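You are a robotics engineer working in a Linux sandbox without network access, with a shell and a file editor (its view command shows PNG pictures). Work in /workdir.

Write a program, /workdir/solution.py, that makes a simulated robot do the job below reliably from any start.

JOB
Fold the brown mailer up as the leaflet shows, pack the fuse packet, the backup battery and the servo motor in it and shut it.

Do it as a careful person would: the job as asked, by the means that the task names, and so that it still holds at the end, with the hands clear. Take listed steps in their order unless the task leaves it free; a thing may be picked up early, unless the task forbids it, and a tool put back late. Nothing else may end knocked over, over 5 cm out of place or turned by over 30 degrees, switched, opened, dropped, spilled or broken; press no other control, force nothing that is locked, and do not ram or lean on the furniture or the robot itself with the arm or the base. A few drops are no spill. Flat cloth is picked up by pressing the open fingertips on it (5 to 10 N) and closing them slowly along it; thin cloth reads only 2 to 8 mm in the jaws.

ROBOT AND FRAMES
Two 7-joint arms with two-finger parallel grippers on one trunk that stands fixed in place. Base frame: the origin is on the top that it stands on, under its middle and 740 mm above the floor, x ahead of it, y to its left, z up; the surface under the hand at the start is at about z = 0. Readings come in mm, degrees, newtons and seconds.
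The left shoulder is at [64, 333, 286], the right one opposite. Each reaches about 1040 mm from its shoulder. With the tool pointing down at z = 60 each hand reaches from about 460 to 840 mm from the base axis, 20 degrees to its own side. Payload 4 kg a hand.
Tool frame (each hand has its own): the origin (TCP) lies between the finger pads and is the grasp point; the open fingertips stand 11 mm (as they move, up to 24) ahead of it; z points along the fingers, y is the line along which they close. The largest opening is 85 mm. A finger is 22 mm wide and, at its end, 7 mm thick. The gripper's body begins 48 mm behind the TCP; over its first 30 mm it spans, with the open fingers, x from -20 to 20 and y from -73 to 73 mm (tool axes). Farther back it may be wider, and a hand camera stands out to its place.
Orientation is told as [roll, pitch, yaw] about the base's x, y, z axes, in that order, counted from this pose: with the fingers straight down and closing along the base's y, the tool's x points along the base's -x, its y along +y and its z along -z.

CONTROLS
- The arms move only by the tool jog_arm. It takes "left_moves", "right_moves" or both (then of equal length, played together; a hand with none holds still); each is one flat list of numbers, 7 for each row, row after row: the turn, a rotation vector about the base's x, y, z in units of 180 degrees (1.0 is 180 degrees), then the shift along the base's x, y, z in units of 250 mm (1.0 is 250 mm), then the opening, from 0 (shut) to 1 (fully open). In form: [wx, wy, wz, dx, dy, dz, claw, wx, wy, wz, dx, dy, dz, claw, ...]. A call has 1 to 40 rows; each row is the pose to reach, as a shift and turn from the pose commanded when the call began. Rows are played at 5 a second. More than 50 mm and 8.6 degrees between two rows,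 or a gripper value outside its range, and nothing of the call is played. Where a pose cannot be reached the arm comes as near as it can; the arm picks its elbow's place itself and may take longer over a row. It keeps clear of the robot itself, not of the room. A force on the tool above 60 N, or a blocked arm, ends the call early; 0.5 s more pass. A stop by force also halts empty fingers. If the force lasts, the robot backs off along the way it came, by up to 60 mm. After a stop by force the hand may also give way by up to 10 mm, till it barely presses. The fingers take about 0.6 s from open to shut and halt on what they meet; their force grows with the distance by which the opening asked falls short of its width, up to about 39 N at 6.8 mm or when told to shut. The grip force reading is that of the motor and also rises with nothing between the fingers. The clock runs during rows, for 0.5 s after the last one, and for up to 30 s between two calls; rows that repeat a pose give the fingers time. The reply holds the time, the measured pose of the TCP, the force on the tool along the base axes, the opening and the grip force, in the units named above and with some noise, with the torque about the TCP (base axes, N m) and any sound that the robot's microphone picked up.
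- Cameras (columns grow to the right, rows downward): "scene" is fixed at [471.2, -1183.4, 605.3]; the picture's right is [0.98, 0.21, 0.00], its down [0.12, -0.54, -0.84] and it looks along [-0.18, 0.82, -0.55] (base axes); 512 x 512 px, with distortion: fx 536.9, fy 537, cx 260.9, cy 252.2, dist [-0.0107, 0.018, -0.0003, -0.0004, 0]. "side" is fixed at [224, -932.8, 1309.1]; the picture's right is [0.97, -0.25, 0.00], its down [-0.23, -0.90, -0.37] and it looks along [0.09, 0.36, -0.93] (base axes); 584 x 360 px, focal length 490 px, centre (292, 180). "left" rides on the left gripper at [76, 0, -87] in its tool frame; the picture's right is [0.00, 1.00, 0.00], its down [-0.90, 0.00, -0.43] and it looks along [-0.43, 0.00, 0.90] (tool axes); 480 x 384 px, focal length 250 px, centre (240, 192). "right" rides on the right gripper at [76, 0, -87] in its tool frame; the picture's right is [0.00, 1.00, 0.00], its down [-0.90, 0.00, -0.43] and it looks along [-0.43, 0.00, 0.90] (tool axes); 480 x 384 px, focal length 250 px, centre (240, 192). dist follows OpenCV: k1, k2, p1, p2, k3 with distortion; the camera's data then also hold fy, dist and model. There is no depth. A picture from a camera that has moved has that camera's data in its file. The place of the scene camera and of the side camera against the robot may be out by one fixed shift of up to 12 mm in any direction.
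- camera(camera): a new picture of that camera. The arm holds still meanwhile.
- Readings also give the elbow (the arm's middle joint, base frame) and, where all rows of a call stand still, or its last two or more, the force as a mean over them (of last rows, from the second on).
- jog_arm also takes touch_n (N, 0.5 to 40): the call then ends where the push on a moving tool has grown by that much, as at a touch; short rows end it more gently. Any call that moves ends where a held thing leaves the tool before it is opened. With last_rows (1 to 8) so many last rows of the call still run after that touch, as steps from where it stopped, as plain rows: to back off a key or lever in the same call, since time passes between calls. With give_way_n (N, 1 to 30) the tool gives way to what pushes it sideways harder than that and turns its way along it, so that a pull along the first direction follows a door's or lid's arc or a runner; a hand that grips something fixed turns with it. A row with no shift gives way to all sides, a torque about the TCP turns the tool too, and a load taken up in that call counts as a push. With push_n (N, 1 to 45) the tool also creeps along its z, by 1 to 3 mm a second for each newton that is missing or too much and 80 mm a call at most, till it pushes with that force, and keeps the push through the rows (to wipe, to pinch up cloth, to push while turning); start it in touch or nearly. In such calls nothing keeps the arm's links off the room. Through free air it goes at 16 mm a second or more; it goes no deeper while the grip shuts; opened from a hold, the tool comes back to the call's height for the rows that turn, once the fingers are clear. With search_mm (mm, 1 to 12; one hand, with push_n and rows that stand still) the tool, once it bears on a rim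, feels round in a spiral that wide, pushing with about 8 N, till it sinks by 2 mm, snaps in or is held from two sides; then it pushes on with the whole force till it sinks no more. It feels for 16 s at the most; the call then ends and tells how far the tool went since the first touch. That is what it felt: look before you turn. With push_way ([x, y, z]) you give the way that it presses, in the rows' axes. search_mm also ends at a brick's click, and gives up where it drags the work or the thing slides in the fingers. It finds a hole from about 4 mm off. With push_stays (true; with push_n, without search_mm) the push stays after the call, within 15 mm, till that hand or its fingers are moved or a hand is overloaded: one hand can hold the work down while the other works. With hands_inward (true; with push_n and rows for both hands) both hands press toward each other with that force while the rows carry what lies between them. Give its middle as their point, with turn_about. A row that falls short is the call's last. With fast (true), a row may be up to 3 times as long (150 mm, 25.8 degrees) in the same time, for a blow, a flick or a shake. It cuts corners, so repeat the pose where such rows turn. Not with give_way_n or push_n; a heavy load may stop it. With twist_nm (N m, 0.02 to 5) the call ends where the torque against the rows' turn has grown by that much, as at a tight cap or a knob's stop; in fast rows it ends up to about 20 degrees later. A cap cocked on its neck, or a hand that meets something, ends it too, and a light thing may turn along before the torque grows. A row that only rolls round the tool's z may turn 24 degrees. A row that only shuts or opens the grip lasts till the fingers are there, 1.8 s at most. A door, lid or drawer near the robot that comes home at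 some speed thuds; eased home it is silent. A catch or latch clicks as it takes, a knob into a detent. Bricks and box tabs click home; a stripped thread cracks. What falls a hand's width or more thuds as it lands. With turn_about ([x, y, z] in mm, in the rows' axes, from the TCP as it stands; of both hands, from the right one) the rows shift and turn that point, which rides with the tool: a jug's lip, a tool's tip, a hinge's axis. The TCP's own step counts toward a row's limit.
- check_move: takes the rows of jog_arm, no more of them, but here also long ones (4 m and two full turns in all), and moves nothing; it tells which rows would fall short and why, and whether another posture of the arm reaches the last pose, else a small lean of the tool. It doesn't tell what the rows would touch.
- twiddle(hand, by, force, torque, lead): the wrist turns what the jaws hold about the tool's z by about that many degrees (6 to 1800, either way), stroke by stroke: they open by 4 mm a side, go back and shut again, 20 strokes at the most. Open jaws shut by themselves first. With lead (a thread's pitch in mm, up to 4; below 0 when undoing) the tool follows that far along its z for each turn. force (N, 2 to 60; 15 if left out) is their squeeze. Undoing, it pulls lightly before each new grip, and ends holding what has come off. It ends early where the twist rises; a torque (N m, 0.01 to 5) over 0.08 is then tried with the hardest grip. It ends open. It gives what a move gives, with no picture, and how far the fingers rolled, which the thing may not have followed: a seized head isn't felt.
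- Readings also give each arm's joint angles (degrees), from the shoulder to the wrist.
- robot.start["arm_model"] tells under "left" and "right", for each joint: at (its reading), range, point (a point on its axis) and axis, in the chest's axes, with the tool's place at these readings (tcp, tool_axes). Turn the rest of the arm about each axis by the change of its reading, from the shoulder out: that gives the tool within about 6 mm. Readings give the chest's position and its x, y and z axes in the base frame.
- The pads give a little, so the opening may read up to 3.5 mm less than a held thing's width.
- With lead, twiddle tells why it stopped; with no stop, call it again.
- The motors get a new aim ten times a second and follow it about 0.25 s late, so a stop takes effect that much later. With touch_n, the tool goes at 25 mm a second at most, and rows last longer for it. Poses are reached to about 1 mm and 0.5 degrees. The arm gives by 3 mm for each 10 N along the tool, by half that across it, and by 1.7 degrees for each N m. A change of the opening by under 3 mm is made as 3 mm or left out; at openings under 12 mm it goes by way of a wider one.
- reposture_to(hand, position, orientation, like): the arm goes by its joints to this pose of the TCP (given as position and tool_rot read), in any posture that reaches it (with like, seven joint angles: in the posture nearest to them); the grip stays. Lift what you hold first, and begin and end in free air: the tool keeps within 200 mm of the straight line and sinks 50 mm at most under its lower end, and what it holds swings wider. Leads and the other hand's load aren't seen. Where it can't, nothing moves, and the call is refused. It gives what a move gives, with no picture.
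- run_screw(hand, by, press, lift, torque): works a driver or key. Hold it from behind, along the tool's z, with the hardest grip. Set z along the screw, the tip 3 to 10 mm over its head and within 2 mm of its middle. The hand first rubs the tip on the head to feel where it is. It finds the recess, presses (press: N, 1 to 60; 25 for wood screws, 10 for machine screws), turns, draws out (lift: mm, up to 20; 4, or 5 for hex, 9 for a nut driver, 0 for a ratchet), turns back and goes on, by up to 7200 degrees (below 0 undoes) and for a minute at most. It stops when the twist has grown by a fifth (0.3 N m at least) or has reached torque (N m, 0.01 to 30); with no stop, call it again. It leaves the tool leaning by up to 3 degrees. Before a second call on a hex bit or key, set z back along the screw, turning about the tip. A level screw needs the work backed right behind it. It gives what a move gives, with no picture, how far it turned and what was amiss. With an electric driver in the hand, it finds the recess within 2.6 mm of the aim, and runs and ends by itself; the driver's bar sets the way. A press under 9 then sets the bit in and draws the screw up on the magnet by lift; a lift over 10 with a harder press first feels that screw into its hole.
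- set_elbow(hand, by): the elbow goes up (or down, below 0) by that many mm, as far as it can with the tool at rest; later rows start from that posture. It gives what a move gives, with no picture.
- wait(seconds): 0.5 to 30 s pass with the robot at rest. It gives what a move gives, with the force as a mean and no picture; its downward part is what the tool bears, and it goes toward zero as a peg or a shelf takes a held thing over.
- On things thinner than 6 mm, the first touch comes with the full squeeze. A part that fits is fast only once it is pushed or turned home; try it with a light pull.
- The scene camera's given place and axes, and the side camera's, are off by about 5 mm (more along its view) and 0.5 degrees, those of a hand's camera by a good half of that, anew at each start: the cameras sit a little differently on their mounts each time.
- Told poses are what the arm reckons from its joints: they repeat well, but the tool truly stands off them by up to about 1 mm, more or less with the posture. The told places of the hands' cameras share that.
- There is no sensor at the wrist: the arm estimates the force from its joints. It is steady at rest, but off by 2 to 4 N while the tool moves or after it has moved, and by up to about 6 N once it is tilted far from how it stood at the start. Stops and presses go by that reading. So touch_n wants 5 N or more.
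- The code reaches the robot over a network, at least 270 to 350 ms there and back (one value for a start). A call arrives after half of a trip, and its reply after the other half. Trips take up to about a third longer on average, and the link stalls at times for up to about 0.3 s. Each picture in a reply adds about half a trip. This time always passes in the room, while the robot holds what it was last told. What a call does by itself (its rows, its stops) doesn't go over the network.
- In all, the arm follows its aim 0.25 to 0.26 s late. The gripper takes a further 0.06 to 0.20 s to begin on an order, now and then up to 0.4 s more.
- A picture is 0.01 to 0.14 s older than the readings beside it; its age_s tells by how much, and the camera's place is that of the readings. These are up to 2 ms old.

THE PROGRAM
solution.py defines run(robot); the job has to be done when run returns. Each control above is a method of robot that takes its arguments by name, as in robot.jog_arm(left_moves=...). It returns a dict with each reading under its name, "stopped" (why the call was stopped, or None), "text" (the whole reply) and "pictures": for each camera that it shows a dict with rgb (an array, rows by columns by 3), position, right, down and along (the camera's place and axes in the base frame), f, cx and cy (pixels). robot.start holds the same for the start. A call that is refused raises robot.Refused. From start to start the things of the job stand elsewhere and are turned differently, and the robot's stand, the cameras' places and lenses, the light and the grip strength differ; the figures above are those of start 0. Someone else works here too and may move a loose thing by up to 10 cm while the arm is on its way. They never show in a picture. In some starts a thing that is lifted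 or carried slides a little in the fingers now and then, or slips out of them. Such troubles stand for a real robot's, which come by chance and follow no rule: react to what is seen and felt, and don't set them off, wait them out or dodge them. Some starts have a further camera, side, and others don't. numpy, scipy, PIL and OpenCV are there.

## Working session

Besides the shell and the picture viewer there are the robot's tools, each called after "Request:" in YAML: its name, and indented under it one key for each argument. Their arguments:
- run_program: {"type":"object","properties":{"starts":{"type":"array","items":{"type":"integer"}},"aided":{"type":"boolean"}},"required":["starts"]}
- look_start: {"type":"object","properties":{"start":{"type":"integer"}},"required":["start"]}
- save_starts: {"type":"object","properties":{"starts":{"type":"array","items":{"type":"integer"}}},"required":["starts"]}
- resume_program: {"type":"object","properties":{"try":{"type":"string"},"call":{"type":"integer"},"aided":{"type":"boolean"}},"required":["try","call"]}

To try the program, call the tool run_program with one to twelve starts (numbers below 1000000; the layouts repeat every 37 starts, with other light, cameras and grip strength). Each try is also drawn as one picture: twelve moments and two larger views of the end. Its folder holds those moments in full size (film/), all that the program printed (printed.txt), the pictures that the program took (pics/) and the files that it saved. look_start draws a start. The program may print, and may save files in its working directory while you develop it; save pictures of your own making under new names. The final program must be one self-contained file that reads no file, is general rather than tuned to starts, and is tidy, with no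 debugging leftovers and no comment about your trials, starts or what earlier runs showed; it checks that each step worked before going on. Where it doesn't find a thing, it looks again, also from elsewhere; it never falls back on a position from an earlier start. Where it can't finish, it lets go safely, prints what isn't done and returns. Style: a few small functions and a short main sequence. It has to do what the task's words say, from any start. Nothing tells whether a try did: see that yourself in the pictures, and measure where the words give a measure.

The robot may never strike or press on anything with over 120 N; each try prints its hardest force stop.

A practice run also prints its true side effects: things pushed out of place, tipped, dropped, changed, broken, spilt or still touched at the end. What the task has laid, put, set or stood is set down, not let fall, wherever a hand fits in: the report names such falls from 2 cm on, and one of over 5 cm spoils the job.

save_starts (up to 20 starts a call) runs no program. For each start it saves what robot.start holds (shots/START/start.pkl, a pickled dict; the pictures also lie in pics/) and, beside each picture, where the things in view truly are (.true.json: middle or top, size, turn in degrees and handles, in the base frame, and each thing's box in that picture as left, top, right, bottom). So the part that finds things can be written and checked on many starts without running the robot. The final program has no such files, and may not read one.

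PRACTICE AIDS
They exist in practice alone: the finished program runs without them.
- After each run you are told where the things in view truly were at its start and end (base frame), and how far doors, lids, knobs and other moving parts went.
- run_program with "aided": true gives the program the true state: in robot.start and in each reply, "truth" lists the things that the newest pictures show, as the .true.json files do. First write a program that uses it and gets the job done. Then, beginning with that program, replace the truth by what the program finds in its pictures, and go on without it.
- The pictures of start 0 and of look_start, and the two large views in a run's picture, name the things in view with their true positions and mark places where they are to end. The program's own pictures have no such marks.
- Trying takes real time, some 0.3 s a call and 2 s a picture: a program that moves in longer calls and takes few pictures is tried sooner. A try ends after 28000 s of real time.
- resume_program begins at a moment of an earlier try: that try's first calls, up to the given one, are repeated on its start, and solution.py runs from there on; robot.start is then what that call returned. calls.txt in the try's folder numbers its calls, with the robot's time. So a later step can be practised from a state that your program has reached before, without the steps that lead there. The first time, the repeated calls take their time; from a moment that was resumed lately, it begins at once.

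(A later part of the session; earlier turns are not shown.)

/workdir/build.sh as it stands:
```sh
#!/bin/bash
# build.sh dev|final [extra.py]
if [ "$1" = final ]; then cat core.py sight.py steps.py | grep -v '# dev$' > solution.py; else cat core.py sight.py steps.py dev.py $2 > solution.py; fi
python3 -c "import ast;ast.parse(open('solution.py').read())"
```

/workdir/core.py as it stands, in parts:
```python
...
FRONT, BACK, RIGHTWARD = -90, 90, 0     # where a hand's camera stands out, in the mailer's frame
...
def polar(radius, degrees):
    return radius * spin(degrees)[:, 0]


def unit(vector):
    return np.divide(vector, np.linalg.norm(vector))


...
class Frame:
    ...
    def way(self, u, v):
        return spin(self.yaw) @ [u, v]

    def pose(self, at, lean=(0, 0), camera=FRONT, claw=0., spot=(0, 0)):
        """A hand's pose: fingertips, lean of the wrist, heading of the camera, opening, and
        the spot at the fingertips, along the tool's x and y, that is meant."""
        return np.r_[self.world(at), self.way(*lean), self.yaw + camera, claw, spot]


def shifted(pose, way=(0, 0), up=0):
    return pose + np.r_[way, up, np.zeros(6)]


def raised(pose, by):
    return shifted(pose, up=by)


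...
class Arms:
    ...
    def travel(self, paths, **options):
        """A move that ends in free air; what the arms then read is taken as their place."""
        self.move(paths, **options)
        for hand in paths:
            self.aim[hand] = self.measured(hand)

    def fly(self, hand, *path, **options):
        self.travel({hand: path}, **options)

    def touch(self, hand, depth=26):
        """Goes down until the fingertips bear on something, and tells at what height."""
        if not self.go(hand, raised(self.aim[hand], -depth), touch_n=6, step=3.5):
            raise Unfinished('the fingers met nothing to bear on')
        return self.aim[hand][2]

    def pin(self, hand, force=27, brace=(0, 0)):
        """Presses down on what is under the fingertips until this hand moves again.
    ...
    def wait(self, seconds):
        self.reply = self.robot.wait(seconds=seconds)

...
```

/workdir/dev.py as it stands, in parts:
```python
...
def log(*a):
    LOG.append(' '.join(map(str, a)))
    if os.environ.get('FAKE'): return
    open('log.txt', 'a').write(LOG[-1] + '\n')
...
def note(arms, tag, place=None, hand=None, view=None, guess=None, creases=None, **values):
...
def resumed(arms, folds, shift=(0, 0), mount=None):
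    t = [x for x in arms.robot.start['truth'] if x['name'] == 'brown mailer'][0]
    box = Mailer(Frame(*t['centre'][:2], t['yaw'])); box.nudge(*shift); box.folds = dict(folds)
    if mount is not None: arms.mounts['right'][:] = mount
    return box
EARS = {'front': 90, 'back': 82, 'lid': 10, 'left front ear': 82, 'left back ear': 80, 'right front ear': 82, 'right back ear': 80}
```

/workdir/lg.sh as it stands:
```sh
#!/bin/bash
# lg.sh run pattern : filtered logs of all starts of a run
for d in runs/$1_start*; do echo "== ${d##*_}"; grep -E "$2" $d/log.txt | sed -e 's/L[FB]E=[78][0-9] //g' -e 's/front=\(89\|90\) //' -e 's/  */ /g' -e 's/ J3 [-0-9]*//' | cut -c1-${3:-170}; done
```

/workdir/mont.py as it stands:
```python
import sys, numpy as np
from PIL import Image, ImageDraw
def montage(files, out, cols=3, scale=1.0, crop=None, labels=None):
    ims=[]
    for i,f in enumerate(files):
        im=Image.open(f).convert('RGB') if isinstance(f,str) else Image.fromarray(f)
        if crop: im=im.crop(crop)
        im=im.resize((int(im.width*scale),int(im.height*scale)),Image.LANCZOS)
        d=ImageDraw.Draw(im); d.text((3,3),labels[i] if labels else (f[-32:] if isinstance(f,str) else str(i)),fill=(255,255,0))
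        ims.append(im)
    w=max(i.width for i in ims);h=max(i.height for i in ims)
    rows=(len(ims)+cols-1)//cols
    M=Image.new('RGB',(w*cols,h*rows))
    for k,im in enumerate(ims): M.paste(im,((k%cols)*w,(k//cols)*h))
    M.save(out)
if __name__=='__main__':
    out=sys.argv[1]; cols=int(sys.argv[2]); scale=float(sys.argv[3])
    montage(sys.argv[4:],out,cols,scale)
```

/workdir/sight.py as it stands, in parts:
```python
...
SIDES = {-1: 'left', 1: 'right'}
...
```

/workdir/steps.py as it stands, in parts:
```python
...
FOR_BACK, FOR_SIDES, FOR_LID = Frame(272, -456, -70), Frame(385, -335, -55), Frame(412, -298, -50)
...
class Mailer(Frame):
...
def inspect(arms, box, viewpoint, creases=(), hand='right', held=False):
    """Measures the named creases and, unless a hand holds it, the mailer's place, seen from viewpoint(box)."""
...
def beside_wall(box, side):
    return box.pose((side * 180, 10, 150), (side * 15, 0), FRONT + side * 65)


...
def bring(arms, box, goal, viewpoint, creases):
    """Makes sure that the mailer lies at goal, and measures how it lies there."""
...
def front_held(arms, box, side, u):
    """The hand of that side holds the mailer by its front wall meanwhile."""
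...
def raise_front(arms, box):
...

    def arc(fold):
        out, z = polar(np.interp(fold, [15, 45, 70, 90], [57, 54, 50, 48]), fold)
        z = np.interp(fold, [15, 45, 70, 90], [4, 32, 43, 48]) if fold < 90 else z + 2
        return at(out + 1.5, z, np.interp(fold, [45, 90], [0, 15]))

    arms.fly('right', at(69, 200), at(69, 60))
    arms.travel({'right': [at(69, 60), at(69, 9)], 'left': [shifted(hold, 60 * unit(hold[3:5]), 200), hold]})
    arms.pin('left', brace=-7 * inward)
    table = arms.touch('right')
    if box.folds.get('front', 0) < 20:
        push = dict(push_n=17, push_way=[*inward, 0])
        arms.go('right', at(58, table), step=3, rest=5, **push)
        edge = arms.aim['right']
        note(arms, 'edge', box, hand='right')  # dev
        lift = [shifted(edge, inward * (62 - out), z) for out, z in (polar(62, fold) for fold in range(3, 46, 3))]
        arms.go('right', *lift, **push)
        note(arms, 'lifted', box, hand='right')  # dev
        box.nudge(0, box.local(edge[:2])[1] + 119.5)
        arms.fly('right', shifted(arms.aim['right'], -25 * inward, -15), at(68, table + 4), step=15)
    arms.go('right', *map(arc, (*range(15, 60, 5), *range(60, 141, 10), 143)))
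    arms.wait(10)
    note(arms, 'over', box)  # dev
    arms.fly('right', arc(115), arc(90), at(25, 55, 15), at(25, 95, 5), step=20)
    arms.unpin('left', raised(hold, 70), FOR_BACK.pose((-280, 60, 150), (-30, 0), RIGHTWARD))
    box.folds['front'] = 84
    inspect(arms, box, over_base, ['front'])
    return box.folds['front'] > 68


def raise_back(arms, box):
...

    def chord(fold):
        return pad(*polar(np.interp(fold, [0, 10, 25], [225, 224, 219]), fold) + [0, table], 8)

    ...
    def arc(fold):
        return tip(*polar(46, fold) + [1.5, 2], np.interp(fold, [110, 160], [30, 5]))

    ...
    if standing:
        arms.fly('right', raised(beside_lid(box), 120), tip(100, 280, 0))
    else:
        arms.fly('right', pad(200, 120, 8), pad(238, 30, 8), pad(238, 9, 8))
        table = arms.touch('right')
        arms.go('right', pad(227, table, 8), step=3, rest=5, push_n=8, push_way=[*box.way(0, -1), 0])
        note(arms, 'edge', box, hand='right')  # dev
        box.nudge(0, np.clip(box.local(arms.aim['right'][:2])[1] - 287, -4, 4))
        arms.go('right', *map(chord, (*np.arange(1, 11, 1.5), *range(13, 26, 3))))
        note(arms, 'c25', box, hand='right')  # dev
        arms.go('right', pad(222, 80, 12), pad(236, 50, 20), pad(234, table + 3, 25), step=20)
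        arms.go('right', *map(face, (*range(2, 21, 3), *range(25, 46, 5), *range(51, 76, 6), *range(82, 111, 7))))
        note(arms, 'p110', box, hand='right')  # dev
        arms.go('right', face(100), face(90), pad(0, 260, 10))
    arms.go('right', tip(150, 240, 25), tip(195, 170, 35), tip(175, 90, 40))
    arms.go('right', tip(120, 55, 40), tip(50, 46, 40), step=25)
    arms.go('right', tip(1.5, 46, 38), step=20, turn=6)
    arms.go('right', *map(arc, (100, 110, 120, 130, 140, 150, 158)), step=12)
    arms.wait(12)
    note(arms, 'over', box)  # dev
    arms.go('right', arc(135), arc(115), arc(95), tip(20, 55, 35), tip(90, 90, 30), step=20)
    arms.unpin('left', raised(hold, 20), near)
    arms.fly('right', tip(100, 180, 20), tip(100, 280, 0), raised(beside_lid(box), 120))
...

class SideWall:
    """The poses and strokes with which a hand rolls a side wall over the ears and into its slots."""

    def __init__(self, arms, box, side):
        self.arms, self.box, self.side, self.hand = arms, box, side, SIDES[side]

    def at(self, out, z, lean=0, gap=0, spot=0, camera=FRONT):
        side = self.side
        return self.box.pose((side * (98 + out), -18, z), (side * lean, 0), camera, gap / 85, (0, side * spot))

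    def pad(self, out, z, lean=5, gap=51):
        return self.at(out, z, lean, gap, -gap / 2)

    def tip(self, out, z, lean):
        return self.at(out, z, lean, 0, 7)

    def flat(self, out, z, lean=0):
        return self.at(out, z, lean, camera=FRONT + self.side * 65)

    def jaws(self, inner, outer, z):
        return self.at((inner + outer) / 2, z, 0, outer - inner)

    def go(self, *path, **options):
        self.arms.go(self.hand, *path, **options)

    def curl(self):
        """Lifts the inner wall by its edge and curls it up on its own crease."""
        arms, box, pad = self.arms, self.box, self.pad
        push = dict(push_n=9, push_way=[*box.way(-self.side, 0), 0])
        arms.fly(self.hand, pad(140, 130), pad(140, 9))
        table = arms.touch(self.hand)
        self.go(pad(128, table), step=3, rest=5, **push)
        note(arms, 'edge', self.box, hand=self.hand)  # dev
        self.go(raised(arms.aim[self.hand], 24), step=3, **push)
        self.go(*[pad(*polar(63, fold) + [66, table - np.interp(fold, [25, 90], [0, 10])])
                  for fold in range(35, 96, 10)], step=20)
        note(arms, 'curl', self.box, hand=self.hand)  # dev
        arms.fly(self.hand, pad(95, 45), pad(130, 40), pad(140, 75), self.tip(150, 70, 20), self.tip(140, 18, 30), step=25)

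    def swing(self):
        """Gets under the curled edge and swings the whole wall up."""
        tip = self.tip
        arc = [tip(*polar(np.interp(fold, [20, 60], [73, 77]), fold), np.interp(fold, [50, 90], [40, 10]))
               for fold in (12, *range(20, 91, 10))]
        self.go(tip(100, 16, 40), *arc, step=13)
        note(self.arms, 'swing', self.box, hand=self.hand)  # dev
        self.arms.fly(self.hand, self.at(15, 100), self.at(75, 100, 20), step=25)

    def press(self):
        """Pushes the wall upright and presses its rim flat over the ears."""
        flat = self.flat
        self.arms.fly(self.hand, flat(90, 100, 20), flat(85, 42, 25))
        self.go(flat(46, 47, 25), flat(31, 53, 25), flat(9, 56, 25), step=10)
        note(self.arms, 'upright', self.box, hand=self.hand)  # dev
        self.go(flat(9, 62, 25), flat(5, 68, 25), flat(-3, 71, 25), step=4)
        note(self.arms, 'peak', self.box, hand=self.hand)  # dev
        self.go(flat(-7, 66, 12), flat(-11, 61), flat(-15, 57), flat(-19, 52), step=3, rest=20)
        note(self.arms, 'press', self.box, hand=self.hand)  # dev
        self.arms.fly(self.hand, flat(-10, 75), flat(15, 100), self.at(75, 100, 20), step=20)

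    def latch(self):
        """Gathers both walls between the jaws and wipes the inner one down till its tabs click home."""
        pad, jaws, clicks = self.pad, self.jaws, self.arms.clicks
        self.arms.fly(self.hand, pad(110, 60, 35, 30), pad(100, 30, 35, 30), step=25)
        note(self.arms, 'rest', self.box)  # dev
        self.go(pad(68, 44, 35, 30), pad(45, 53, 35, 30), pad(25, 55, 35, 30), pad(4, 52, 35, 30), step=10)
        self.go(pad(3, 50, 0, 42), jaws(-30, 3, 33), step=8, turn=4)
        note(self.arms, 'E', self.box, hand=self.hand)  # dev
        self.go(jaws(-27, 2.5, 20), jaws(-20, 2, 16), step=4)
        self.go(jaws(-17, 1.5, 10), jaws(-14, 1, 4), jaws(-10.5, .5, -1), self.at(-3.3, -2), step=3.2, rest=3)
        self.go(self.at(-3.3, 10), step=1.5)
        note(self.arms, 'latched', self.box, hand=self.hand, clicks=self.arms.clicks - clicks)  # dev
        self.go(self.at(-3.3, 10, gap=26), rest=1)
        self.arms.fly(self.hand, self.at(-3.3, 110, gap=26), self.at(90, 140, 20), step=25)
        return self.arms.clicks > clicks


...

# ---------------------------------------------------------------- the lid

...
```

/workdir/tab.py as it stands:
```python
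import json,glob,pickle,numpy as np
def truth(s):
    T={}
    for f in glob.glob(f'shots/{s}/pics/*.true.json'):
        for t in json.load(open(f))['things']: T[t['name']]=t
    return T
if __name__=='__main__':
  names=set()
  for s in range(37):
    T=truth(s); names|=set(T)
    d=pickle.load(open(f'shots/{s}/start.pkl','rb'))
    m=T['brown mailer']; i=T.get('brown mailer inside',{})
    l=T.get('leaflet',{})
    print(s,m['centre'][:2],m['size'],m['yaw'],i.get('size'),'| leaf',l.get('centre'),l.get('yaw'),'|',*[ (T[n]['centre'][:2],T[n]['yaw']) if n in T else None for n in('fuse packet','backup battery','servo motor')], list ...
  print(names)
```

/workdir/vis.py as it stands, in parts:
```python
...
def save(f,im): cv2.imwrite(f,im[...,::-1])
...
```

View /workdir/v/a.png

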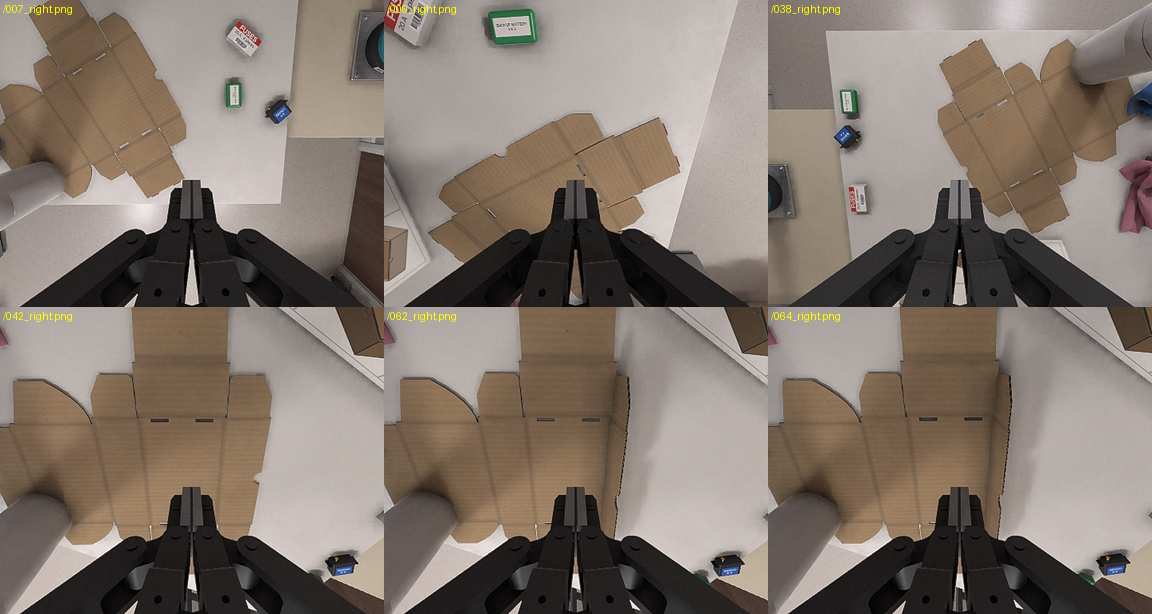

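```bash
cd /workdir && ls runs/057_start9/film | tr '\n' ' '; python3 - <<'EOF'
import mont, glob, cv2, numpy as np
from PIL import Image
a = np.array(Image.open('runs/057_start9/pics/038_right.png').convert('RGB'))[20:240, 300:480]
b = np.array(Image.open('runs/057_start9/pics/000_side.png').convert('RGB'))
c = np.array(Image.open('runs/057_start9/pics/000_scene.png').convert('RGB'))[130:330, 60:300]
d = np.array(Image.open('runs/057_start9/pics/099_right.png').convert('RGB'))
ims = [cv2.resize(x, (480, 400), interpolation=cv2.INTER_CUBIC) for x in (a, c, d)]
Image.fromarray(np.hstack(ims)).save('v/a.png')
EOF
python3 - <<'EOF'
import tab, numpy as np, json, glob
for s in (9,):
    for n,t in tab.truth(s).items():
        if 'cloth' in n: print(n, {k:v for k,v in t.items() if k not in('box',)})
EOF
grep -v 'sight\|grip\|set \|locate' runs/057_start9/log.txt | head -16 | cut -c1-150
```

```text
00_0s.png 01_20s.png 02_38s.png 03_55s.png 04_74s.png 05_93s.png 06_115s.png 07_138s.png 08_165s.png 09_207s.png 10_260s.png 11_304s.png #9 t20 survey err[ 0.5  0.9 -0.6] share=0.88 mount=[-0.   0.1  0.  -0.   2.8 -0.6 -0.1] | 
#31 t68 inspect err[ 1.5  1.  -0.3] share=0.72 | 
#37 t87 edge err[-0.4  0.5 -0.3]  | front=3 | r [ -71 -119    3] F[ -1 -17   0] gap 0.0 J3 3 o[-35  35   4]
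#38 t91 lifted err[-0.7  1.4 -0.3]  | front=51 | r [-71 -96  49] F[ -1 -12  10] gap 0.0 J3 4
#41 t108 over err[-1.4 -0.2 -0.3]  | front=141 LFE=-13
#45 t119 inspect err[ 0.9  0.7 -0.2] share=0.73 front=82.37 | front=84
#47 t120 inspect err[ 0.7  0.6 -0.1] share=0.71 front=82.16 | front=84
#49 t124 pinch gap=2.7 | front=90
#54 t135 inspect err[-0.1 -1.8  0.4] share=0.75 front=81.79 | front=84
#60 t150 edge err[ 0.8 -2.2  0.4]  | front=84 | r [-39 273   8] F[-1  2  4] gap 51.9 J3 16 o[-139    0    8]
#61 t153 c25 err[0.8 1.8 0.4]  | front=84 | r [-41 254  97] F[-2  1  0] gap 51.6 J3 18
#63 t160 p110 err[0.8 1.8 0.4]  | front=84 | r [-41 -22 184] F[0 0 0] gap 51.6 J3 33
#69 t184 over err[0.8 1.8 0.4]  | front=84
#74 t194 inspect err[-3.1  0.4 -0.9] share=0.55 back=1.08 lid=0.06 | front=84
#74 t194 AGAIN what=raising the back wall | front=84
#76 t196 inspect err[-0.4 -0.8 -0.6] share=0.73 front=82.14 | front=84
```

View /workdir/v/a.png

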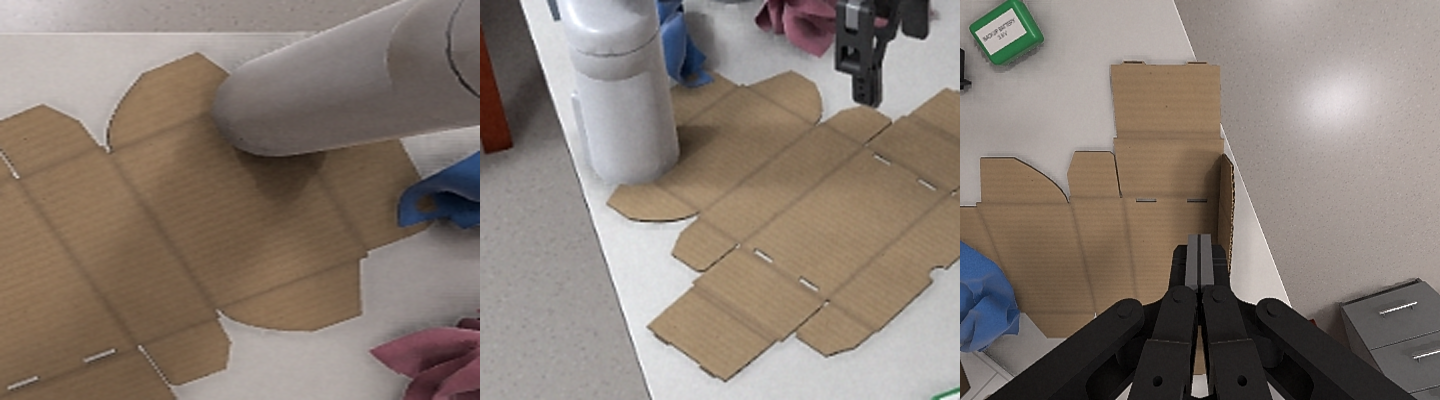

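```bash
cd /workdir
grep -h -E "c25|p110|lifted" runs/05[347]_start*/log.txt | cut -c1-140; for r in runs/0{2,3}*_start*; do grep -l -E "c25|c30|c40|chord" $r/printed.txt 2>/dev/null; done | head
```

```text
#68 t141 lifted err[2.8 2.4 1.4]  | front=47 | r [ 73 -97  46] F[  0 -11   7] gap 0.0 J3 35
#88 t195 c25 err[ 0.7 -1.3 -0.1]  | back=6 front=82 lid=23 tuck=8 | r [-38 260  97] F[ 2 10  3] gap 52.0 J3 18
#90 t202 p110 err[ 0.3 -2.2 -0.1]  | back=98 front=82 lid=19 tuck=4 | r [-41 -22 194] F[-2  0  1] gap 50.8 J3 32
#61 t123 lifted err[-1.9  0.9 -0.6]  | front=51 | r [-72 -96  50] F[ -3 -12   6] gap 0.0 J3 9
#81 t182 c25 err[ 0.1 -4.   0.1]  | back=11 front=84 lid=17 tuck=7 | r [-39 260  97] F[2 6 0] gap 52.0 J3 28
#83 t190 p110 err[-0.6 -5.9  0.1]  | front=84 lid=14 | r [-39 -20 195] F[ 0 -1 -1] gap 51.2 J3 40
#74 t143 lifted err[3.7 4.4 2.4]  | front=52 | r [ 74 -90  45] F[ 3 -7  3] gap 0.0 J3 29
#94 t197 c25 err[ 1.6  0.2 -0.2]  | back=8 front=83 lid=21 tuck=8 | r [-39 261  97] F[2 8 2] gap 53.6 J3 8
#96 t205 p110 err[ 0.9 -1.7 -0.2]  | back=96 front=83 lid=21 tuck=4 | r [-40 -20 194] F[-1  3  1] gap 51.6 J3 24
#53 t123 lifted err[4.2 2.  1.3]  | front=48 | r [ 74 -97  47] F[  2 -13   6] gap 0.0 J3 34
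#76 t182 c25 err[ 1.5 -1.3 -0.2]  | back=3 front=83 lid=26 tuck=10 | r [-39 258  96] F[ 2 10  0] gap 52.8 J3 16
#78 t190 p110 err[ 1.2 -2.3 -0.2]  | back=98 front=83 lid=22 tuck=3 | r [-42 -24 185] F[-2  1  1] gap 51.5 J3 31
#32 t88 lifted err[3.5 2.1 1.4]  | front=45 | r [ 72 -98  45] F[  4 -10   4] gap 0.0 J3 32
#55 t149 c25 err[ 2.3 -1.1 -0.4]  | back=2 front=82 lid=28 tuck=10 | r [-39 258  96] F[ 4 10  3] gap 52.8 J3 4
#57 t156 p110 err[ 2.1 -4.3 -0.4]  | back=97 front=82 lid=23 tuck=3 | r [-41 -24 185] F[ 0  2 -1] gap 51.6 J3 20
#38 t94 lifted err[-1.1  1.9 -0.6]  | front=51 | r [-72 -96  49] F[ -2 -12   8] gap 0.0 J3 6
#61 t157 c25 err[ 0.1 -2.7  0.4]  | back=3 front=84 lid=26 tuck=10 | r [-39 258  97] F[4 9 3] gap 52.0 J3 22
#63 t165 p110 err[ 0.  -5.8 -0.6]  | back=97 front=84 lid=23 tuck=3 | r [-41 -24 185] F[ 1  2 -1] gap 50.8 J3 35
#38 t92 lifted err[-0.7  1.2 -0.3]  | front=50 | r [-72 -97  49] F[ -3 -12   7] gap 0.0 J3 5
#61 t153 c25 err[ 1.3 13.7  0.3]  | front=83 LWT=2 | r [-40 254  92] F[-3  1  1] gap 51.3 J3 18
#63 t160 p110 err[ 1.3 13.7  0.3]  | front=83 LWT=2 | r [-40 -23 183] F[-1  1  0] gap 51.3 J3 33
#83 t216 c25 err[ 0.7 -2.9 -0.7]  | back=3 front=83 lid=26 tuck=11 | r [-39 258  96] F[ 2 11  5] gap 52.8 J3 27
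#85 t224 p110 err[ 0.5 -6.  -0.7]  | back=98 front=83 lid=22 tuck=3 | r [-42 -25 184] F[-1  1  1] gap 51.3 J3 41
#47 t115 lifted err[ 0.8 -1.4  1.2]  | front=48 | r [ -69 -103   47] F[ -1 -13   6] gap 0.0 J3 14
#83 t221 c25 err[ 0.9 -0.9  0.1]  | back=3 front=84 lid=27 tuck=10 | r [-39 259  96] F[2 9 1] gap 52.4 J3 12
#85 t229 p110 err[ 0.8 -4.1 -0.9]  | back=97 front=84 lid=22 tuck=3 | r [-42 -24 184] F[ 1  2 -1] gap 51.2 J3 27
#29 t73 lifted err[ 0.3 -4.3 -0.3]  | front=51 | r [ -70 -101   50] F[ -1 -11   4] gap 0.0 J3 7
#52 t135 c25 err[ 1.5 -0.2 -0.1] tilt 1  | front=83 lid=29 tuck=11 | r [-39 257  97] F[ 4 10  3] gap 53.6 J3 12
#54 t142 p110 err[ 0.2 -9.3 -1.1]  | front=83 lid=6 | r [-42 -25 186] F[ 0  1 -1] gap 50.9 J3 28
#76 t201 c25 err[ 1.1  3.8 -0.2]  | back=8 front=83 lid=22 tuck=19 | r [-40 254  93] F[ 1  4 -1] gap 51.5 J3 20
#78 t208 p110 err[ 1.1  3.8 -0.2]  | back=96 front=83 lid=24 tuck=16 | r [-41 -24 185] F[0 2 1] gap 51.2 J3 35
#18 t50 lifted err[4.6 2.5 1.8]  | front=46 | r [ 74 -97  45] F[  5 -12   6] gap 0.0 J3 23
#41 t110 c25 err[ 2.4 -0.9  0.7]  | back=3 front=83 lid=27 tuck=10 | r [-39 258  97] F[4 9 2] gap 51.9 J3 -7
#43 t118 p110 err[ 2.3 -4.  -0.3]  | back=97 front=83 lid=22 tuck=3 | r [-42 -23 184] F[1 3 0] gap 51.3 J3 9
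#38 t91 lifted err[-0.7  1.4 -0.3]  | front=51 | r [-71 -96  49] F[ -1 -12  10] gap 0.0 J3 4
#61 t153 c25 err[0.8 1.8 0.4]  | front=84 | r [-41 254  97] F[-2  1  0] gap 51.6 J3 18
#63 t160 p110 err[0.8 1.8 0.4]  | front=84 | r [-41 -22 184] F[0 0 0] gap 51.6 J3 33
#83 t215 c25 err[ 0.5  2.8 -0.6]  | front=84 | r [-41 253  93] F[-1  1  0] gap 51.3 J3 26
#85 t222 p110 err[ 0.5  2.8 -0.6]  | front=84 | r [-41 -22 183] F[-1  2  0] gap 51.3 J3 39
runs/022_start33/printed.txt
runs/023_start33/printed.txt
runs/024_start33/printed.txt
runs/025_start33/printed.txt
```

```bash
cd /workdir && cp steps.py old/steps_057.py && python3 - <<'EOF'
s = open('steps.py').read()
old = s[s.index("class SideWall:"):s.index("# ---------------------------------------------------------------- the lid")]
new = '''class SideWall:
    """The poses and strokes with which a hand rolls a side wall over the ears and into its slots."""

    def __init__(self, arms, box, side):
        self.arms, self.box, self.side, self.hand = arms, box, side, SIDES[side]

    def at(self, out, z, lean=0, gap=0, spot=0):
        return self.box.pose((self.side * (98 + out), -18, z), (self.side * lean, 0), FRONT, gap / 85, (0, self.side * spot))

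    def pad(self, out, z, lean=5, gap=51):
        return self.at(out, z, lean, gap, -gap / 2)

    def tip(self, out, z, lean):
        return self.at(out, z, lean, 0, 7)

    def astride(self, z, gap):
        """Astride the wall, and leaning so far that the palm meets its rim before the fingertips meet the floor."""
        return self.box.pose((self.side * (98 + 1.5 - max(gap, 9.5) / 2), 30, z), (0, -35), FRONT, gap / 85)

    def go(self, *path, **options):
        self.arms.go(self.hand, *path, **options)

    def curl(self):
        """Lifts the inner wall by its edge and curls it up on its own crease."""
        arms, box, pad = self.arms, self.box, self.pad
        push = dict(push_n=9, push_way=[*box.way(-self.side, 0), 0])
        arms.fly(self.hand, pad(140, 130), pad(140, 9))
        table = arms.touch(self.hand)
        self.go(pad(128, table), step=3, rest=5, **push)
        note(arms, 'edge', self.box, hand=self.hand)  # dev
        self.go(raised(arms.aim[self.hand], 24), step=3, **push)
        self.go(*[pad(*polar(63, fold) + [66, table - np.interp(fold, [25, 90], [0, 10])])
                  for fold in range(35, 96, 10)], step=20)
        note(arms, 'curl', self.box, hand=self.hand)  # dev
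        arms.fly(self.hand, pad(95, 45), pad(130, 40), pad(140, 75), step=25)

    def swing(self):
        """Gets under the curled edge and swings the whole wall half up."""
        tip = self.tip
        self.arms.fly(self.hand, tip(150, 70, 20), tip(140, 18, 30), step=25)
        self.go(tip(100, 16, 40), *[tip(*polar(np.interp(fold, [20, 60], [73, 77]), fold), 40) for fold in (12, 20, 30, 40)],
                step=13)
        note(self.arms, 'swing', self.box, hand=self.hand)  # dev

    def gather(self):
        """One finger pushes the wall upright, and the other turns the inner wall down over the ears."""
        pad = self.pad
        self.go(pad(68, 44, 35, 30), pad(45, 53, 35, 30), pad(25, 55, 35, 30), pad(4, 52, 35, 30), step=10)
        note(self.arms, 'up', self.box, hand=self.hand)  # dev
        self.go(pad(3, 50, 0, 42), pad(3, 33, 0, 33), step=8, turn=4)
        note(self.arms, 'E', self.box, hand=self.hand)  # dev
        self.go(self.astride(28, 28), self.astride(27, 18), self.astride(27, 8), step=8, rest=3)
        note(self.arms, 'shut', self.box, hand=self.hand)  # dev

    def latch(self):
        """Presses the rim down with the palm, and tells whether the tabs clicked into their slots."""
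        arms, clicks = self.arms, self.arms.clicks
        self.go(shifted(self.astride(7, 8), self.box.way(0, -8)), step=4, rest=12, push_n=38, push_way=[0, 0, -1])
        note(arms, 'latched', self.box, hand=self.hand, clicks=arms.clicks - clicks)  # dev
        self.go(self.astride(24, 8), self.astride(24, 24), step=6, rest=1)
        note(arms, 'open', self.box, hand=self.hand)  # dev
        arms.fly(self.hand, shifted(self.astride(100, 24), self.box.way(0, -45)), self.at(90, 140, 20), step=25)
        return arms.clicks > clicks


def roll_wall(arms, box, side):
    """Raises a side wall and locks its inner wall in the slots."""
    wall, hand = SideWall(arms, box, side), SIDES[side]
    creases = outer, _, inner = [f'{hand} {part}' for part in ('wall', 'rim', 'inner wall')]
    bring(arms, box, FOR_SIDES if side > 0 else FOR_LID, beside_lid, ['back', 'lid'] if side > 0 else ['lid'])
    with front_held(arms, box, -side, 65):
        if box.folds.get(outer, 0) > 25:
            arms.fly(hand, wall.at(90, 140, 20), wall.pad(120, 70, 35, 30), wall.pad(100, 30, 35, 30), step=25)
        else:
            if box.folds.get(inner, 0) < 25:
                wall.curl()
            wall.swing()
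        wall.gather()
        locked = wall.latch()
        if locked:
            box.folds.update(dict.fromkeys([*creases, hand + ' front ear', hand + ' back ear', 'back'], 90))
        else:
            box.folds.update(zip(creases, (50, 35, 70)))
            inspect(arms, box, lambda box: beside_wall(box, side), creases, hand, held=True)
    return locked


'''
s = s.replace(old, new)

# front wall: no letting go
old = s[s.index("    def arc(fold):\n        out, z = polar(np.interp(fold, [15, 45, 70, 90]"):s.index("    arms.wait(10)")]
new = '''    def arc(fold):
        out, z = polar(np.interp(fold, [45, 70, 90], [54, 50, 48]), fold)
        z = np.interp(fold, [45, 70, 90], [32, 43, 48]) if fold < 90 else z + 2
        return at(out + 1.5, z, np.interp(fold, [45, 90], [0, 15]))

    arms.fly('right', at(69, 200), at(69, 60))
    arms.travel({'right': [at(69, 60), at(69, 9)], 'left': [shifted(hold, 60 * unit(hold[3:5]), 200), hold]})
    arms.pin('left', brace=-7 * inward)
    table = arms.touch('right')
    if box.folds.get('front', 0) < 45:
        push = dict(push_n=17, push_way=[*inward, 0])
        arms.go('right', at(58, table), step=3, rest=5, **push)
        note(arms, 'edge', box, hand='right')  # dev
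        lift = [shifted(arms.aim['right'], inward * (62 - out), z) for out, z in (polar(62, fold) for fold in range(3, 46, 3))]
        arms.go('right', *lift, **push)
        note(arms, 'lifted', box, hand='right')  # dev
    arms.go('right', *map(arc, (50, 55, *range(60, 141, 10), 143)), step=12)
'''
s = s.replace(old, new)

# back wall: no letting go
old = s[s.index("    def chord(fold):"):s.index("    def arc(fold):\n        return tip(*polar(46")]
new = '''    def swing(fold):
        lean, radius = np.interp(fold, [22, 34, 60, 110], [8, 25, 25, 0]), np.interp(fold, [0, 10, 25, 45], [225, 224, 219, 226])
        return pad(*polar(radius, fold) + [0, table] - polar(np.interp(fold, [27, 45], [0, 26]), 90 - lean), lean)

'''
s = s.replace(old, new)
old = s[s.index("        arms.go('right', *map(chord,"):s.index("    arms.go('right', tip(150, 240, 25)")]
new = '''        arms.go('right', *map(swing, (*np.arange(1, 11, 1.5), *range(13, 46, 3))))
        note(arms, 'c43', box, hand='right')  # dev
        arms.go('right', *map(swing, (*range(47, 76, 6), *range(82, 111, 7))))
        note(arms, 'p110', box, hand='right')  # dev
        arms.go('right', swing(100), swing(90), pad(0, 260, 10))
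'''
s = s.replace(old, new)
open('steps.py', 'w').write(s)
EOF
cat > x3.py <<'EOF'
def do_job(arms):
    box = resumed(arms, EARS, shift=(3, 0))
    wall = SideWall(arms, box, 1)
    wall.swing(); wall.gather(); log(wall.latch())
    arms.wait(1); note(arms, 'done', box)
    raise SystemExit
EOF
./build.sh dev x3.py
```

```text
(no output)
```

Request:
resume_program:
  try: "runs/057_start33"
  call: 97
  aided: true

```text
start 33: the program ran to its end; ended at 293 s after 9 calls; force stops 0; side effects: spares mailer front is still touched; picture: runs/058_start33/film.png
truly, at the start (base frame, mm): brown mailer middle [318.0, -444.0, 2.0], turned -69.0 degrees; fuse packet middle [503.0, -657.0, 9.0], turned -113.0 degrees; brown mailer inside top [322.0, -442.0, 3.0], turned -69.0 degrees; backup battery middle [641.0, -555.0, 9.0], turned -105.0 degrees; servo motor middle [449.0, -722.0, 9.0], turned 118.0 degrees; leaflet middle [607.0, -165.0, 133.0], turned -42.0 degrees; brown mailer right back ear middle [443.0, -526.0, 2.0], turned to 0.0 degrees (shut 90.0, open 0.0); brown mailer right lid wing middle [523.0, -485.0, 2.0], turned to 0.0 degrees (shut 90.0, open 0.0); brown mailer right outer wall middle [364.0, -565.0, 2.0], turned to -0.0 degrees (shut 90.0, open 0.0); brown mailer back wall middle [402.0, -412.0, 2.0], turned to -0.0 degrees (shut 90.0, open 0.0); brown mailer right wall top middle [376.0, -598.0, 2.0], turned to 0.0 degrees (shut 90.0, open 0.0); brown mailer lid middle [484.0, -382.0, 2.0], turned to -0.0 degrees (shut 90.0, open 0.0); brown mailer right inner wall middle [388.0, -630.0, 2.0], turned to 0.0 degrees (shut 90.0, open 0.0); brown mailer right front ear middle [278.0, -587.0, 2.0], turned to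 -0.0 degrees (shut 90.0, open 0.0); brown mailer tuck flap middle [562.0, -352.0, 2.0], turned to -0.0 degrees (shut 90.0, open 0.0); brown mailer front wall middle [235.0, -475.0, 2.0], turned to 0.0 degrees (shut 90.0, open 0.0)
truly, at the end (base frame, mm): brown mailer middle [387.0, -332.0, 2.0], turned -54.0 degrees; fuse packet middle [503.0, -657.0, 9.0], turned -113.0 degrees; brown mailer inside top [390.0, -329.0, 3.0], turned -54.0 degrees; backup battery middle [641.0, -555.0, 9.0], turned -105.0 degrees; servo motor middle [449.0, -722.0, 9.0], turned 118.0 degrees; brown mailer left front ear middle [304.0, -271.0, 32.0], turned to 83.6 degrees (shut 90.0, open 0.0); brown mailer front wall middle [340.0, -365.0, 33.0], turned to 89.7 degrees (shut 90.0, open 0.0); brown mailer left outer wall middle [311.0, -226.0, 2.0], turned to 0.2 degrees (shut 90.0, open 0.0); brown mailer left back ear middle [366.0, -224.0, 39.0], turned to 79.6 degrees (shut 90.0, open 0.0); brown mailer right inner wall middle [490.0, -474.0, 39.0], turned to 66.8 degrees (shut 90.0, open 0.0); brown mailer left wall top middle [291.0, -198.0, 2.0], turned to 0.8 degrees (shut 90.0, open 0.0); brown mailer right wall top middle [484.0, -465.0, 8.0], turned to 3.7 degrees (shut 90.0, open 0.0); brown mailer right lid wing middle [529.0, -365.0, 114.0], turned to -0.2 degrees (shut 90.0, open 0.0); brown mailer back wall middle [444.0, -291.0, 31.0], turned to 67.6 degrees (shut 90.0, open 0.0); brown mailer right front ear middle [418.0, -430.0, 32.0], turned to 83.6 degrees (shut 90.0, open 0.0); brown mailer left inner wall middle [271.0, -170.0, 3.0], turned to -0.0 degrees (shut 90.0, open 0.0)
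truly, parts that move: brown mailer right back ear turns from 90 (shut) to 0 (open) degrees: 0 at the start, -27.8 to 143 on the way, 66 at the end; brown mailer right lid wing turns from 90 (shut) to 0 (open) degrees: 0 at the start, -0.2 to 1.3 on the way, -0.2 at the end; brown mailer right outer wall turns from 90 (shut) to 0 (open) degrees: -0 at the start, -0 to 21.1 on the way, 4.1 at the end; brown mailer back wall turns from 90 (shut) to 0 (open) degrees: -0 at the start, -0 to 148 on the way, 67.6 at the end; brown mailer right wall top turns from 90 (shut) to 0 (open) degrees: 0 at the start, 0 to 12.6 on the way, 3.7 at the end; brown mailer lid turns from 90 (shut) to 0 (open) degrees: -0 at the start, -0 to 26.8 on the way, 8.4 at the end; brown mailer right inner wall turns from 90 (shut) to 0 (open) degrees: 0 at the start, 0 to 126.4 on the way, 66.8 at the end; brown mailer right front ear turns from 90 (shut) to 0 (open) degrees: -0 at the start, -9.2 to 150.5 on the way, 83.6 at the end
```

```bash
cd /workdir && ./lg.sh 058 . 200
```

```text
== start33
#2 t269 swing err[-3.8 0.6 0. ] tilt 1 | RBE=79 RFE=80 RIW=68 ROW=21 RWT=9 | r [156 -18 48] F[ 2 -1 -1] gap 0.0
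#3 t272 up err[-3.8 0.6 0. ] | RBE=79 RFE=81 RIW=126 ROW=17 RWT=13 | r [103 -19 52] F[ 3 -1 0] gap 30.0
#4 t276 E err[-3. -0. 0.] | back=81 RBE=79 RFE=83 RIW=67 ROW=7 RWT=4 | r [102 -18 33] F[-1 1 0] gap 33.3
#5 t280 shut err[-8.6 12.7 5. ] | RBE=70 RFE=80 RIW=67 ROW=7 RWT=4 | r [97 29 30] F[ 2 -5 0] gap 8.4
#6 t284 latched err[-10.6 11.7 6. ] clicks=0 | RBE=66 RFE=72 RIW=67 ROW=6 RWT=4 | r [99 25 17] F[ 5 -1 38] gap 8.1 o[-67 -53 38]
#7 t287 open err[-10.8 13.1 6. ] | back=91 RBE=66 RFE=76 RIW=67 ROW=4 RWT=4 | r [89 25 12] F[ 7 -5 6] gap 24.9
False
#9 t293 done err[-3. -0. 0.] | back=68 RFE=84 RIW=67 RWT=4
```

```bash
cd /workdir && python3 - <<'EOF'
s = open('steps.py').read()
old = s[s.index('        """Gets under the curled edge and swings the whole wall half up."""'):s.index("        note(self.arms, 'up'")]
new = '''        """Gets under the curled edge, swings the whole wall up and opens the jaws round its top."""
        tip = self.tip
        arc = [tip(*polar(np.interp(fold, [20, 60], [73, 77]), fold), np.interp(fold, [50, 90], [40, 10]))
               for fold in (12, *range(20, 91, 10))]
        self.arms.fly(self.hand, tip(150, 70, 20), tip(140, 18, 30), step=25)
        self.go(tip(100, 16, 40), *arc, step=13)
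        note(self.arms, 'swing', self.box, hand=self.hand)  # dev
        self.go(self.pad(40, 70, 10, 34), self.pad(40, 70, 10, 34), self.pad(35, 54, 33, 34), step=20)
        note(self.arms, 'opened', self.box, hand=self.hand)  # dev

    def gather(self):
        """One finger pushes the wall upright, and the other turns the inner wall down over the ears."""
        pad = self.pad
        self.go(pad(25, 55, 35, 30), pad(4, 52, 35, 30), step=10)
'''
s = s.replace(old, new)
s = s.replace("wall.pad(100, 30, 35, 30), step=25)", "wall.pad(100, 30, 35, 30), step=25)\n            wall.go(wall.pad(68, 44, 35, 30), wall.pad(45, 53, 35, 30), step=10)")
open('steps.py', 'w').write(s)
EOF
./build.sh dev x3.py
```

```text
(no output)
```

Request:
resume_program:
  try: "runs/057_start33"
  call: 97
  aided: true

```text
start 33: the program ran to its end; ended at 295 s after 10 calls; force stops 0; side effects: spares mailer front is still touched; picture: runs/059_start33/film.png
truly, at the start (base frame, mm): brown mailer middle [318.0, -444.0, 2.0], turned -69.0 degrees; fuse packet middle [503.0, -657.0, 9.0], turned -113.0 degrees; brown mailer inside top [322.0, -442.0, 3.0], turned -69.0 degrees; backup battery middle [641.0, -555.0, 9.0], turned -105.0 degrees; servo motor middle [449.0, -722.0, 9.0], turned 118.0 degrees; leaflet middle [607.0, -165.0, 133.0], turned -42.0 degrees; brown mailer right back ear middle [443.0, -526.0, 2.0], turned to 0.0 degrees (shut 90.0, open 0.0); brown mailer right lid wing middle [523.0, -485.0, 2.0], turned to 0.0 degrees (shut 90.0, open 0.0); brown mailer right outer wall middle [364.0, -565.0, 2.0], turned to -0.0 degrees (shut 90.0, open 0.0); brown mailer back wall middle [402.0, -412.0, 2.0], turned to -0.0 degrees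 (shut 90.0, open 0.0); brown mailer right wall top middle [376.0, -598.0, 2.0], turned to 0.0 degrees (shut 90.0, open 0.0); brown mailer lid middle [484.0, -382.0, 2.0], turned to -0.0 degrees (shut 90.0, open 0.0); brown mailer right inner wall middle [388.0, -630.0, 2.0], turned to 0.0 degrees (shut 90.0, open 0.0); brown mailer right front ear middle [278.0, -587.0, 2.0], turned to -0.0 degrees (shut 90.0, open 0.0); brown mailer tuck flap middle [562.0, -352.0, 2.0], turned to -0.0 degrees (shut 90.0, open 0.0); brown mailer front wall middle [235.0, -475.0, 2.0], turned to 0.0 degrees (shut 90.0, open 0.0)
truly, at the end (base frame, mm): brown mailer middle [387.0, -332.0, 2.0], turned -54.0 degrees; fuse packet middle [503.0, -657.0, 9.0], turned -113.0 degrees; brown mailer inside top [390.0, -329.0, 3.0], turned -54.0 degrees; backup battery middle [641.0, -555.0, 9.0], turned -105.0 degrees; servo motor middle [449.0, -722.0, 9.0], turned 118.0 degrees; brown mailer left front ear middle [304.0, -271.0, 32.0], turned to 83.5 degrees (shut 90.0, open 0.0); brown mailer front wall middle [340.0, -365.0, 33.0], turned to 89.7 degrees (shut 90.0, open 0.0); brown mailer left outer wall middle [311.0, -226.0, 2.0], turned to 0.1 degrees (shut 90.0, open 0.0); brown mailer left back ear middle [366.0, -224.0, 39.0], turned to 79.6 degrees (shut 90.0, open 0.0); brown mailer right inner wall middle [495.0, -481.0, 36.0], turned to 47.7 degrees (shut 90.0, open 0.0); brown mailer left wall top middle [291.0, -198.0, 2.0], turned to 0.8 degrees (shut 90.0, open 0.0); brown mailer right wall top middle [483.0, -465.0, 9.0], turned to 2.8 degrees (shut 90.0, open 0.0); brown mailer right lid wing middle [529.0, -365.0, 115.0], turned to -0.2 degrees (shut 90.0, open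 0.0); brown mailer right front ear middle [418.0, -430.0, 32.0], turned to 83.7 degrees (shut 90.0, open 0.0); brown mailer back wall middle [444.0, -291.0, 31.0], turned to 67.8 degrees (shut 90.0, open 0.0); brown mailer left inner wall middle [271.0, -170.0, 2.0], turned to -0.0 degrees (shut 90.0, open 0.0)
truly, parts that move: brown mailer right back ear turns from 90 (shut) to 0 (open) degrees: 0 at the start, 0 to 78.9 on the way, 64.8 at the end; brown mailer right lid wing turns from 90 (shut) to 0 (open) degrees: 0 at the start, -0.2 to 0 on the way, -0.2 at the end; brown mailer right outer wall turns from 90 (shut) to 0 (open) degrees: -0 at the start, -0 to 7.3 on the way, 1.4 at the end; brown mailer back wall turns from 90 (shut) to 0 (open) degrees: -0 at the start, -0 to 92 on the way, 67.8 at the end; brown mailer right wall top turns from 90 (shut) to 0 (open) degrees: 0 at the start, 0 to 4.6 on the way, 2.8 at the end; brown mailer lid turns from 90 (shut) to 0 (open) degrees: -0 at the start, -0 to -0 on the way, -0 at the end; brown mailer right inner wall turns from 90 (shut) to 0 (open) degrees: 0 at the start, 0 to 48.4 on the way, 47.7 at the end; brown mailer right front ear turns from 90 (shut) to 0 (open) degrees: -0 at the start, -0 to 83.7 on the way, 83.7 at the end
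```

```bash
cd /workdir && ./lg.sh 059 . 200
```

```text
== start33
#2 t271 swing err[-2.4 0.8 0. ] | RBE=79 RFE=81 RIW=48 ROW=7 RWT=3 | r [ 98 -19 77] F[ 3 -1 -1] gap 0.0
#3 t274 opened err[-3. -0. 0.] | RBE=79 RFE=81 RIW=48 ROW=7 RWT=3 | r [134 -19 54] F[ 2 -1 1] gap 33.6
#4 t276 up err[-3. -0. 0.] | RBE=79 RFE=81 RIW=48 ROW=7 RWT=3 | r [102 -19 52] F[ 1 -1 0] gap 29.7
#5 t279 E err[-3. -0. 0.] | back=81 RBE=79 RFE=83 RIW=48 ROW=7 RWT=3 | r [101 -19 33] F[1 0 0] gap 32.7
#6 t283 shut err[-9.2 11.9 5. ] | RBE=70 RFE=79 RIW=48 ROW=7 RWT=3 | r [97 27 29] F[ 2 -5 1] gap 7.5
#7 t288 latched err[-10.6 11.7 6. ] clicks=0 | RBE=66 RFE=71 RIW=48 ROW=6 RWT=3 | r [99 25 17] F[ 4 -1 37] gap 8.1 o[-67 -52 38]
#8 t289 open err[-11.4 12.3 6. ] | back=92 front=88 RBE=65 RFE=77 RIW=48 RWT=3 | r [91 25 11] F[ 9 -7 11] gap 24.9
False
#10 t295 done err[-3. -0. 0.] | back=68 RFE=84 RIW=48 RWT=3
```

```bash
cd /workdir && cat > x3.py <<'EOF'
def do_job(arms):
    box = resumed(arms, EARS, shift=(3, 0))
    wall = SideWall(arms, box, 1); tip = wall.tip
    note(arms, 'start', box, hand='right')
    wall.go(tip(100, 16, 40), step=13); note(arms, 'in', box, hand='right')
    for fold in (12, *range(20, 91, 10)):
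        wall.go(tip(*polar(np.interp(fold, [20, 60], [73, 77]), fold), np.interp(fold, [50, 90], [40, 10])), step=13)
        note(arms, 'f%d' % fold, box, hand='right')
    raise SystemExit
EOF
./build.sh dev x3.py; cat runs/059_start33/calls.txt | tail -12
```

```text
96 260.5 s jog_arm
97 263.7 s jog_arm
98 265.9 s jog_arm
99 270.9 s jog_arm
100 273.6 s jog_arm
101 275.6 s jog_arm
102 279.0 s jog_arm
103 283.0 s jog_arm
104 287.5 s jog_arm
105 289.4 s jog_arm
106 293.2 s jog_arm
107 295.2 s wait
```

Request:
resume_program:
  try: "runs/057_start33"
  call: 97
  aided: true

```text
start 33: the program ran to its end; ended at 277 s after 10 calls; force stops 0; side effects: spares mailer front is still touched; spares mailer right inner is still touched; picture: runs/060_start33/film.png
truly, at the start (base frame, mm): brown mailer middle [318.0, -444.0, 2.0], turned -69.0 degrees; fuse packet middle [503.0, -657.0, 9.0], turned -113.0 degrees; brown mailer inside top [322.0, -442.0, 3.0], turned -69.0 degrees; backup battery middle [641.0, -555.0, 9.0], turned -105.0 degrees; servo motor middle [449.0, -722.0, 9.0], turned 118.0 degrees; leaflet middle [607.0, -165.0, 133.0], turned -42.0 degrees; brown mailer right back ear middle [443.0, -526.0, 2.0], turned to 0.0 degrees (shut 90.0, open 0.0); brown mailer right lid wing middle [523.0, -485.0, 2.0], turned to 0.0 degrees (shut 90.0, open 0.0); brown mailer right outer wall middle [364.0, -565.0, 2.0], turned to -0.0 degrees (shut 90.0, open 0.0); brown mailer back wall middle [402.0, -412.0, 2.0], turned to -0.0 degrees (shut 90.0, open 0.0); brown mailer right wall top middle [376.0, -598.0, 2.0], turned to 0.0 degrees (shut 90.0, open 0.0); brown mailer lid middle [484.0, -382.0, 2.0], turned to -0.0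 degrees (shut 90.0, open 0.0); brown mailer right inner wall middle [388.0, -630.0, 2.0], turned to 0.0 degrees (shut 90.0, open 0.0); brown mailer right front ear middle [278.0, -587.0, 2.0], turned to -0.0 degrees (shut 90.0, open 0.0); brown mailer tuck flap middle [562.0, -352.0, 2.0], turned to -0.0 degrees (shut 90.0, open 0.0); brown mailer front wall middle [235.0, -475.0, 2.0], turned to 0.0 degrees (shut 90.0, open 0.0)
truly, at the end (base frame, mm): brown mailer middle [387.0, -331.0, 2.0], turned -54.0 degrees; fuse packet middle [503.0, -657.0, 9.0], turned -113.0 degrees; brown mailer inside top [390.0, -329.0, 3.0], turned -54.0 degrees; backup battery middle [641.0, -555.0, 9.0], turned -105.0 degrees; servo motor middle [449.0, -722.0, 9.0], turned 118.0 degrees; brown mailer right inner wall middle [447.0, -414.0, 76.0], turned to 82.3 degrees (shut 90.0, open 0.0); brown mailer left front ear middle [304.0, -271.0, 32.0], turned to 83.6 degrees (shut 90.0, open 0.0); brown mailer right wall top middle [463.0, -436.0, 60.0], turned to 11.4 degrees (shut 90.0, open 0.0); brown mailer right front ear middle [417.0, -428.0, 32.0], turned to 87.5 degrees (shut 90.0, open 0.0); brown mailer right outer wall middle [453.0, -423.0, 29.0], turned to 61.9 degrees (shut 90.0, open 0.0); brown mailer front wall middle [340.0, -365.0, 33.0], turned to 89.9 degrees (shut 90.0, open 0.0); brown mailer right back ear middle [475.0, -389.0, 36.0], turned to 82.3 degrees (shut 90.0, open 0.0); brown mailer right lid wing middle [509.0, -380.0, 120.0], turned to -0.2 degrees (shut 90.0, open 0.0); brown mailer left outer wall middle [311.0, -226.0, 2.0], turned to 0.2 degrees (shut 90.0, open 0.0); brown mailer left back ear middle [359.0, -228.0, 36.0], turned to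 79.7 degrees (shut 90.0, open 0.0); brown mailer left wall top middle [290.0, -198.0, 2.0], turned to 0.9 degrees (shut 90.0, open 0.0)
truly, parts that move: brown mailer right back ear turns from 90 (shut) to 0 (open) degrees: 0 at the start, 0 to 82.3 on the way, 82.3 at the end; brown mailer right lid wing turns from 90 (shut) to 0 (open) degrees: 0 at the start, -0.2 to 0 on the way, -0.2 at the end; brown mailer right outer wall turns from 90 (shut) to 0 (open) degrees: -0 at the start, -0 to 61.9 on the way, 61.9 at the end; brown mailer back wall turns from 90 (shut) to 0 (open) degrees: -0 at the start, -0 to 81.3 on the way, 81 at the end; brown mailer right wall top turns from 90 (shut) to 0 (open) degrees: 0 at the start, 0 to 11.4 on the way, 11.4 at the end; brown mailer lid turns from 90 (shut) to 0 (open) degrees: -0 at the start, -0 to -0 on the way, -0 at the end; brown mailer right inner wall turns from 90 (shut) to 0 (open) degrees: 0 at the start, 0 to 82.3 on the way, 82.3 at the end; brown mailer right front ear turns from 90 (shut) to 0 (open) degrees: -0 at the start, -0 to 87.5 on the way, 87.5 at the end
```

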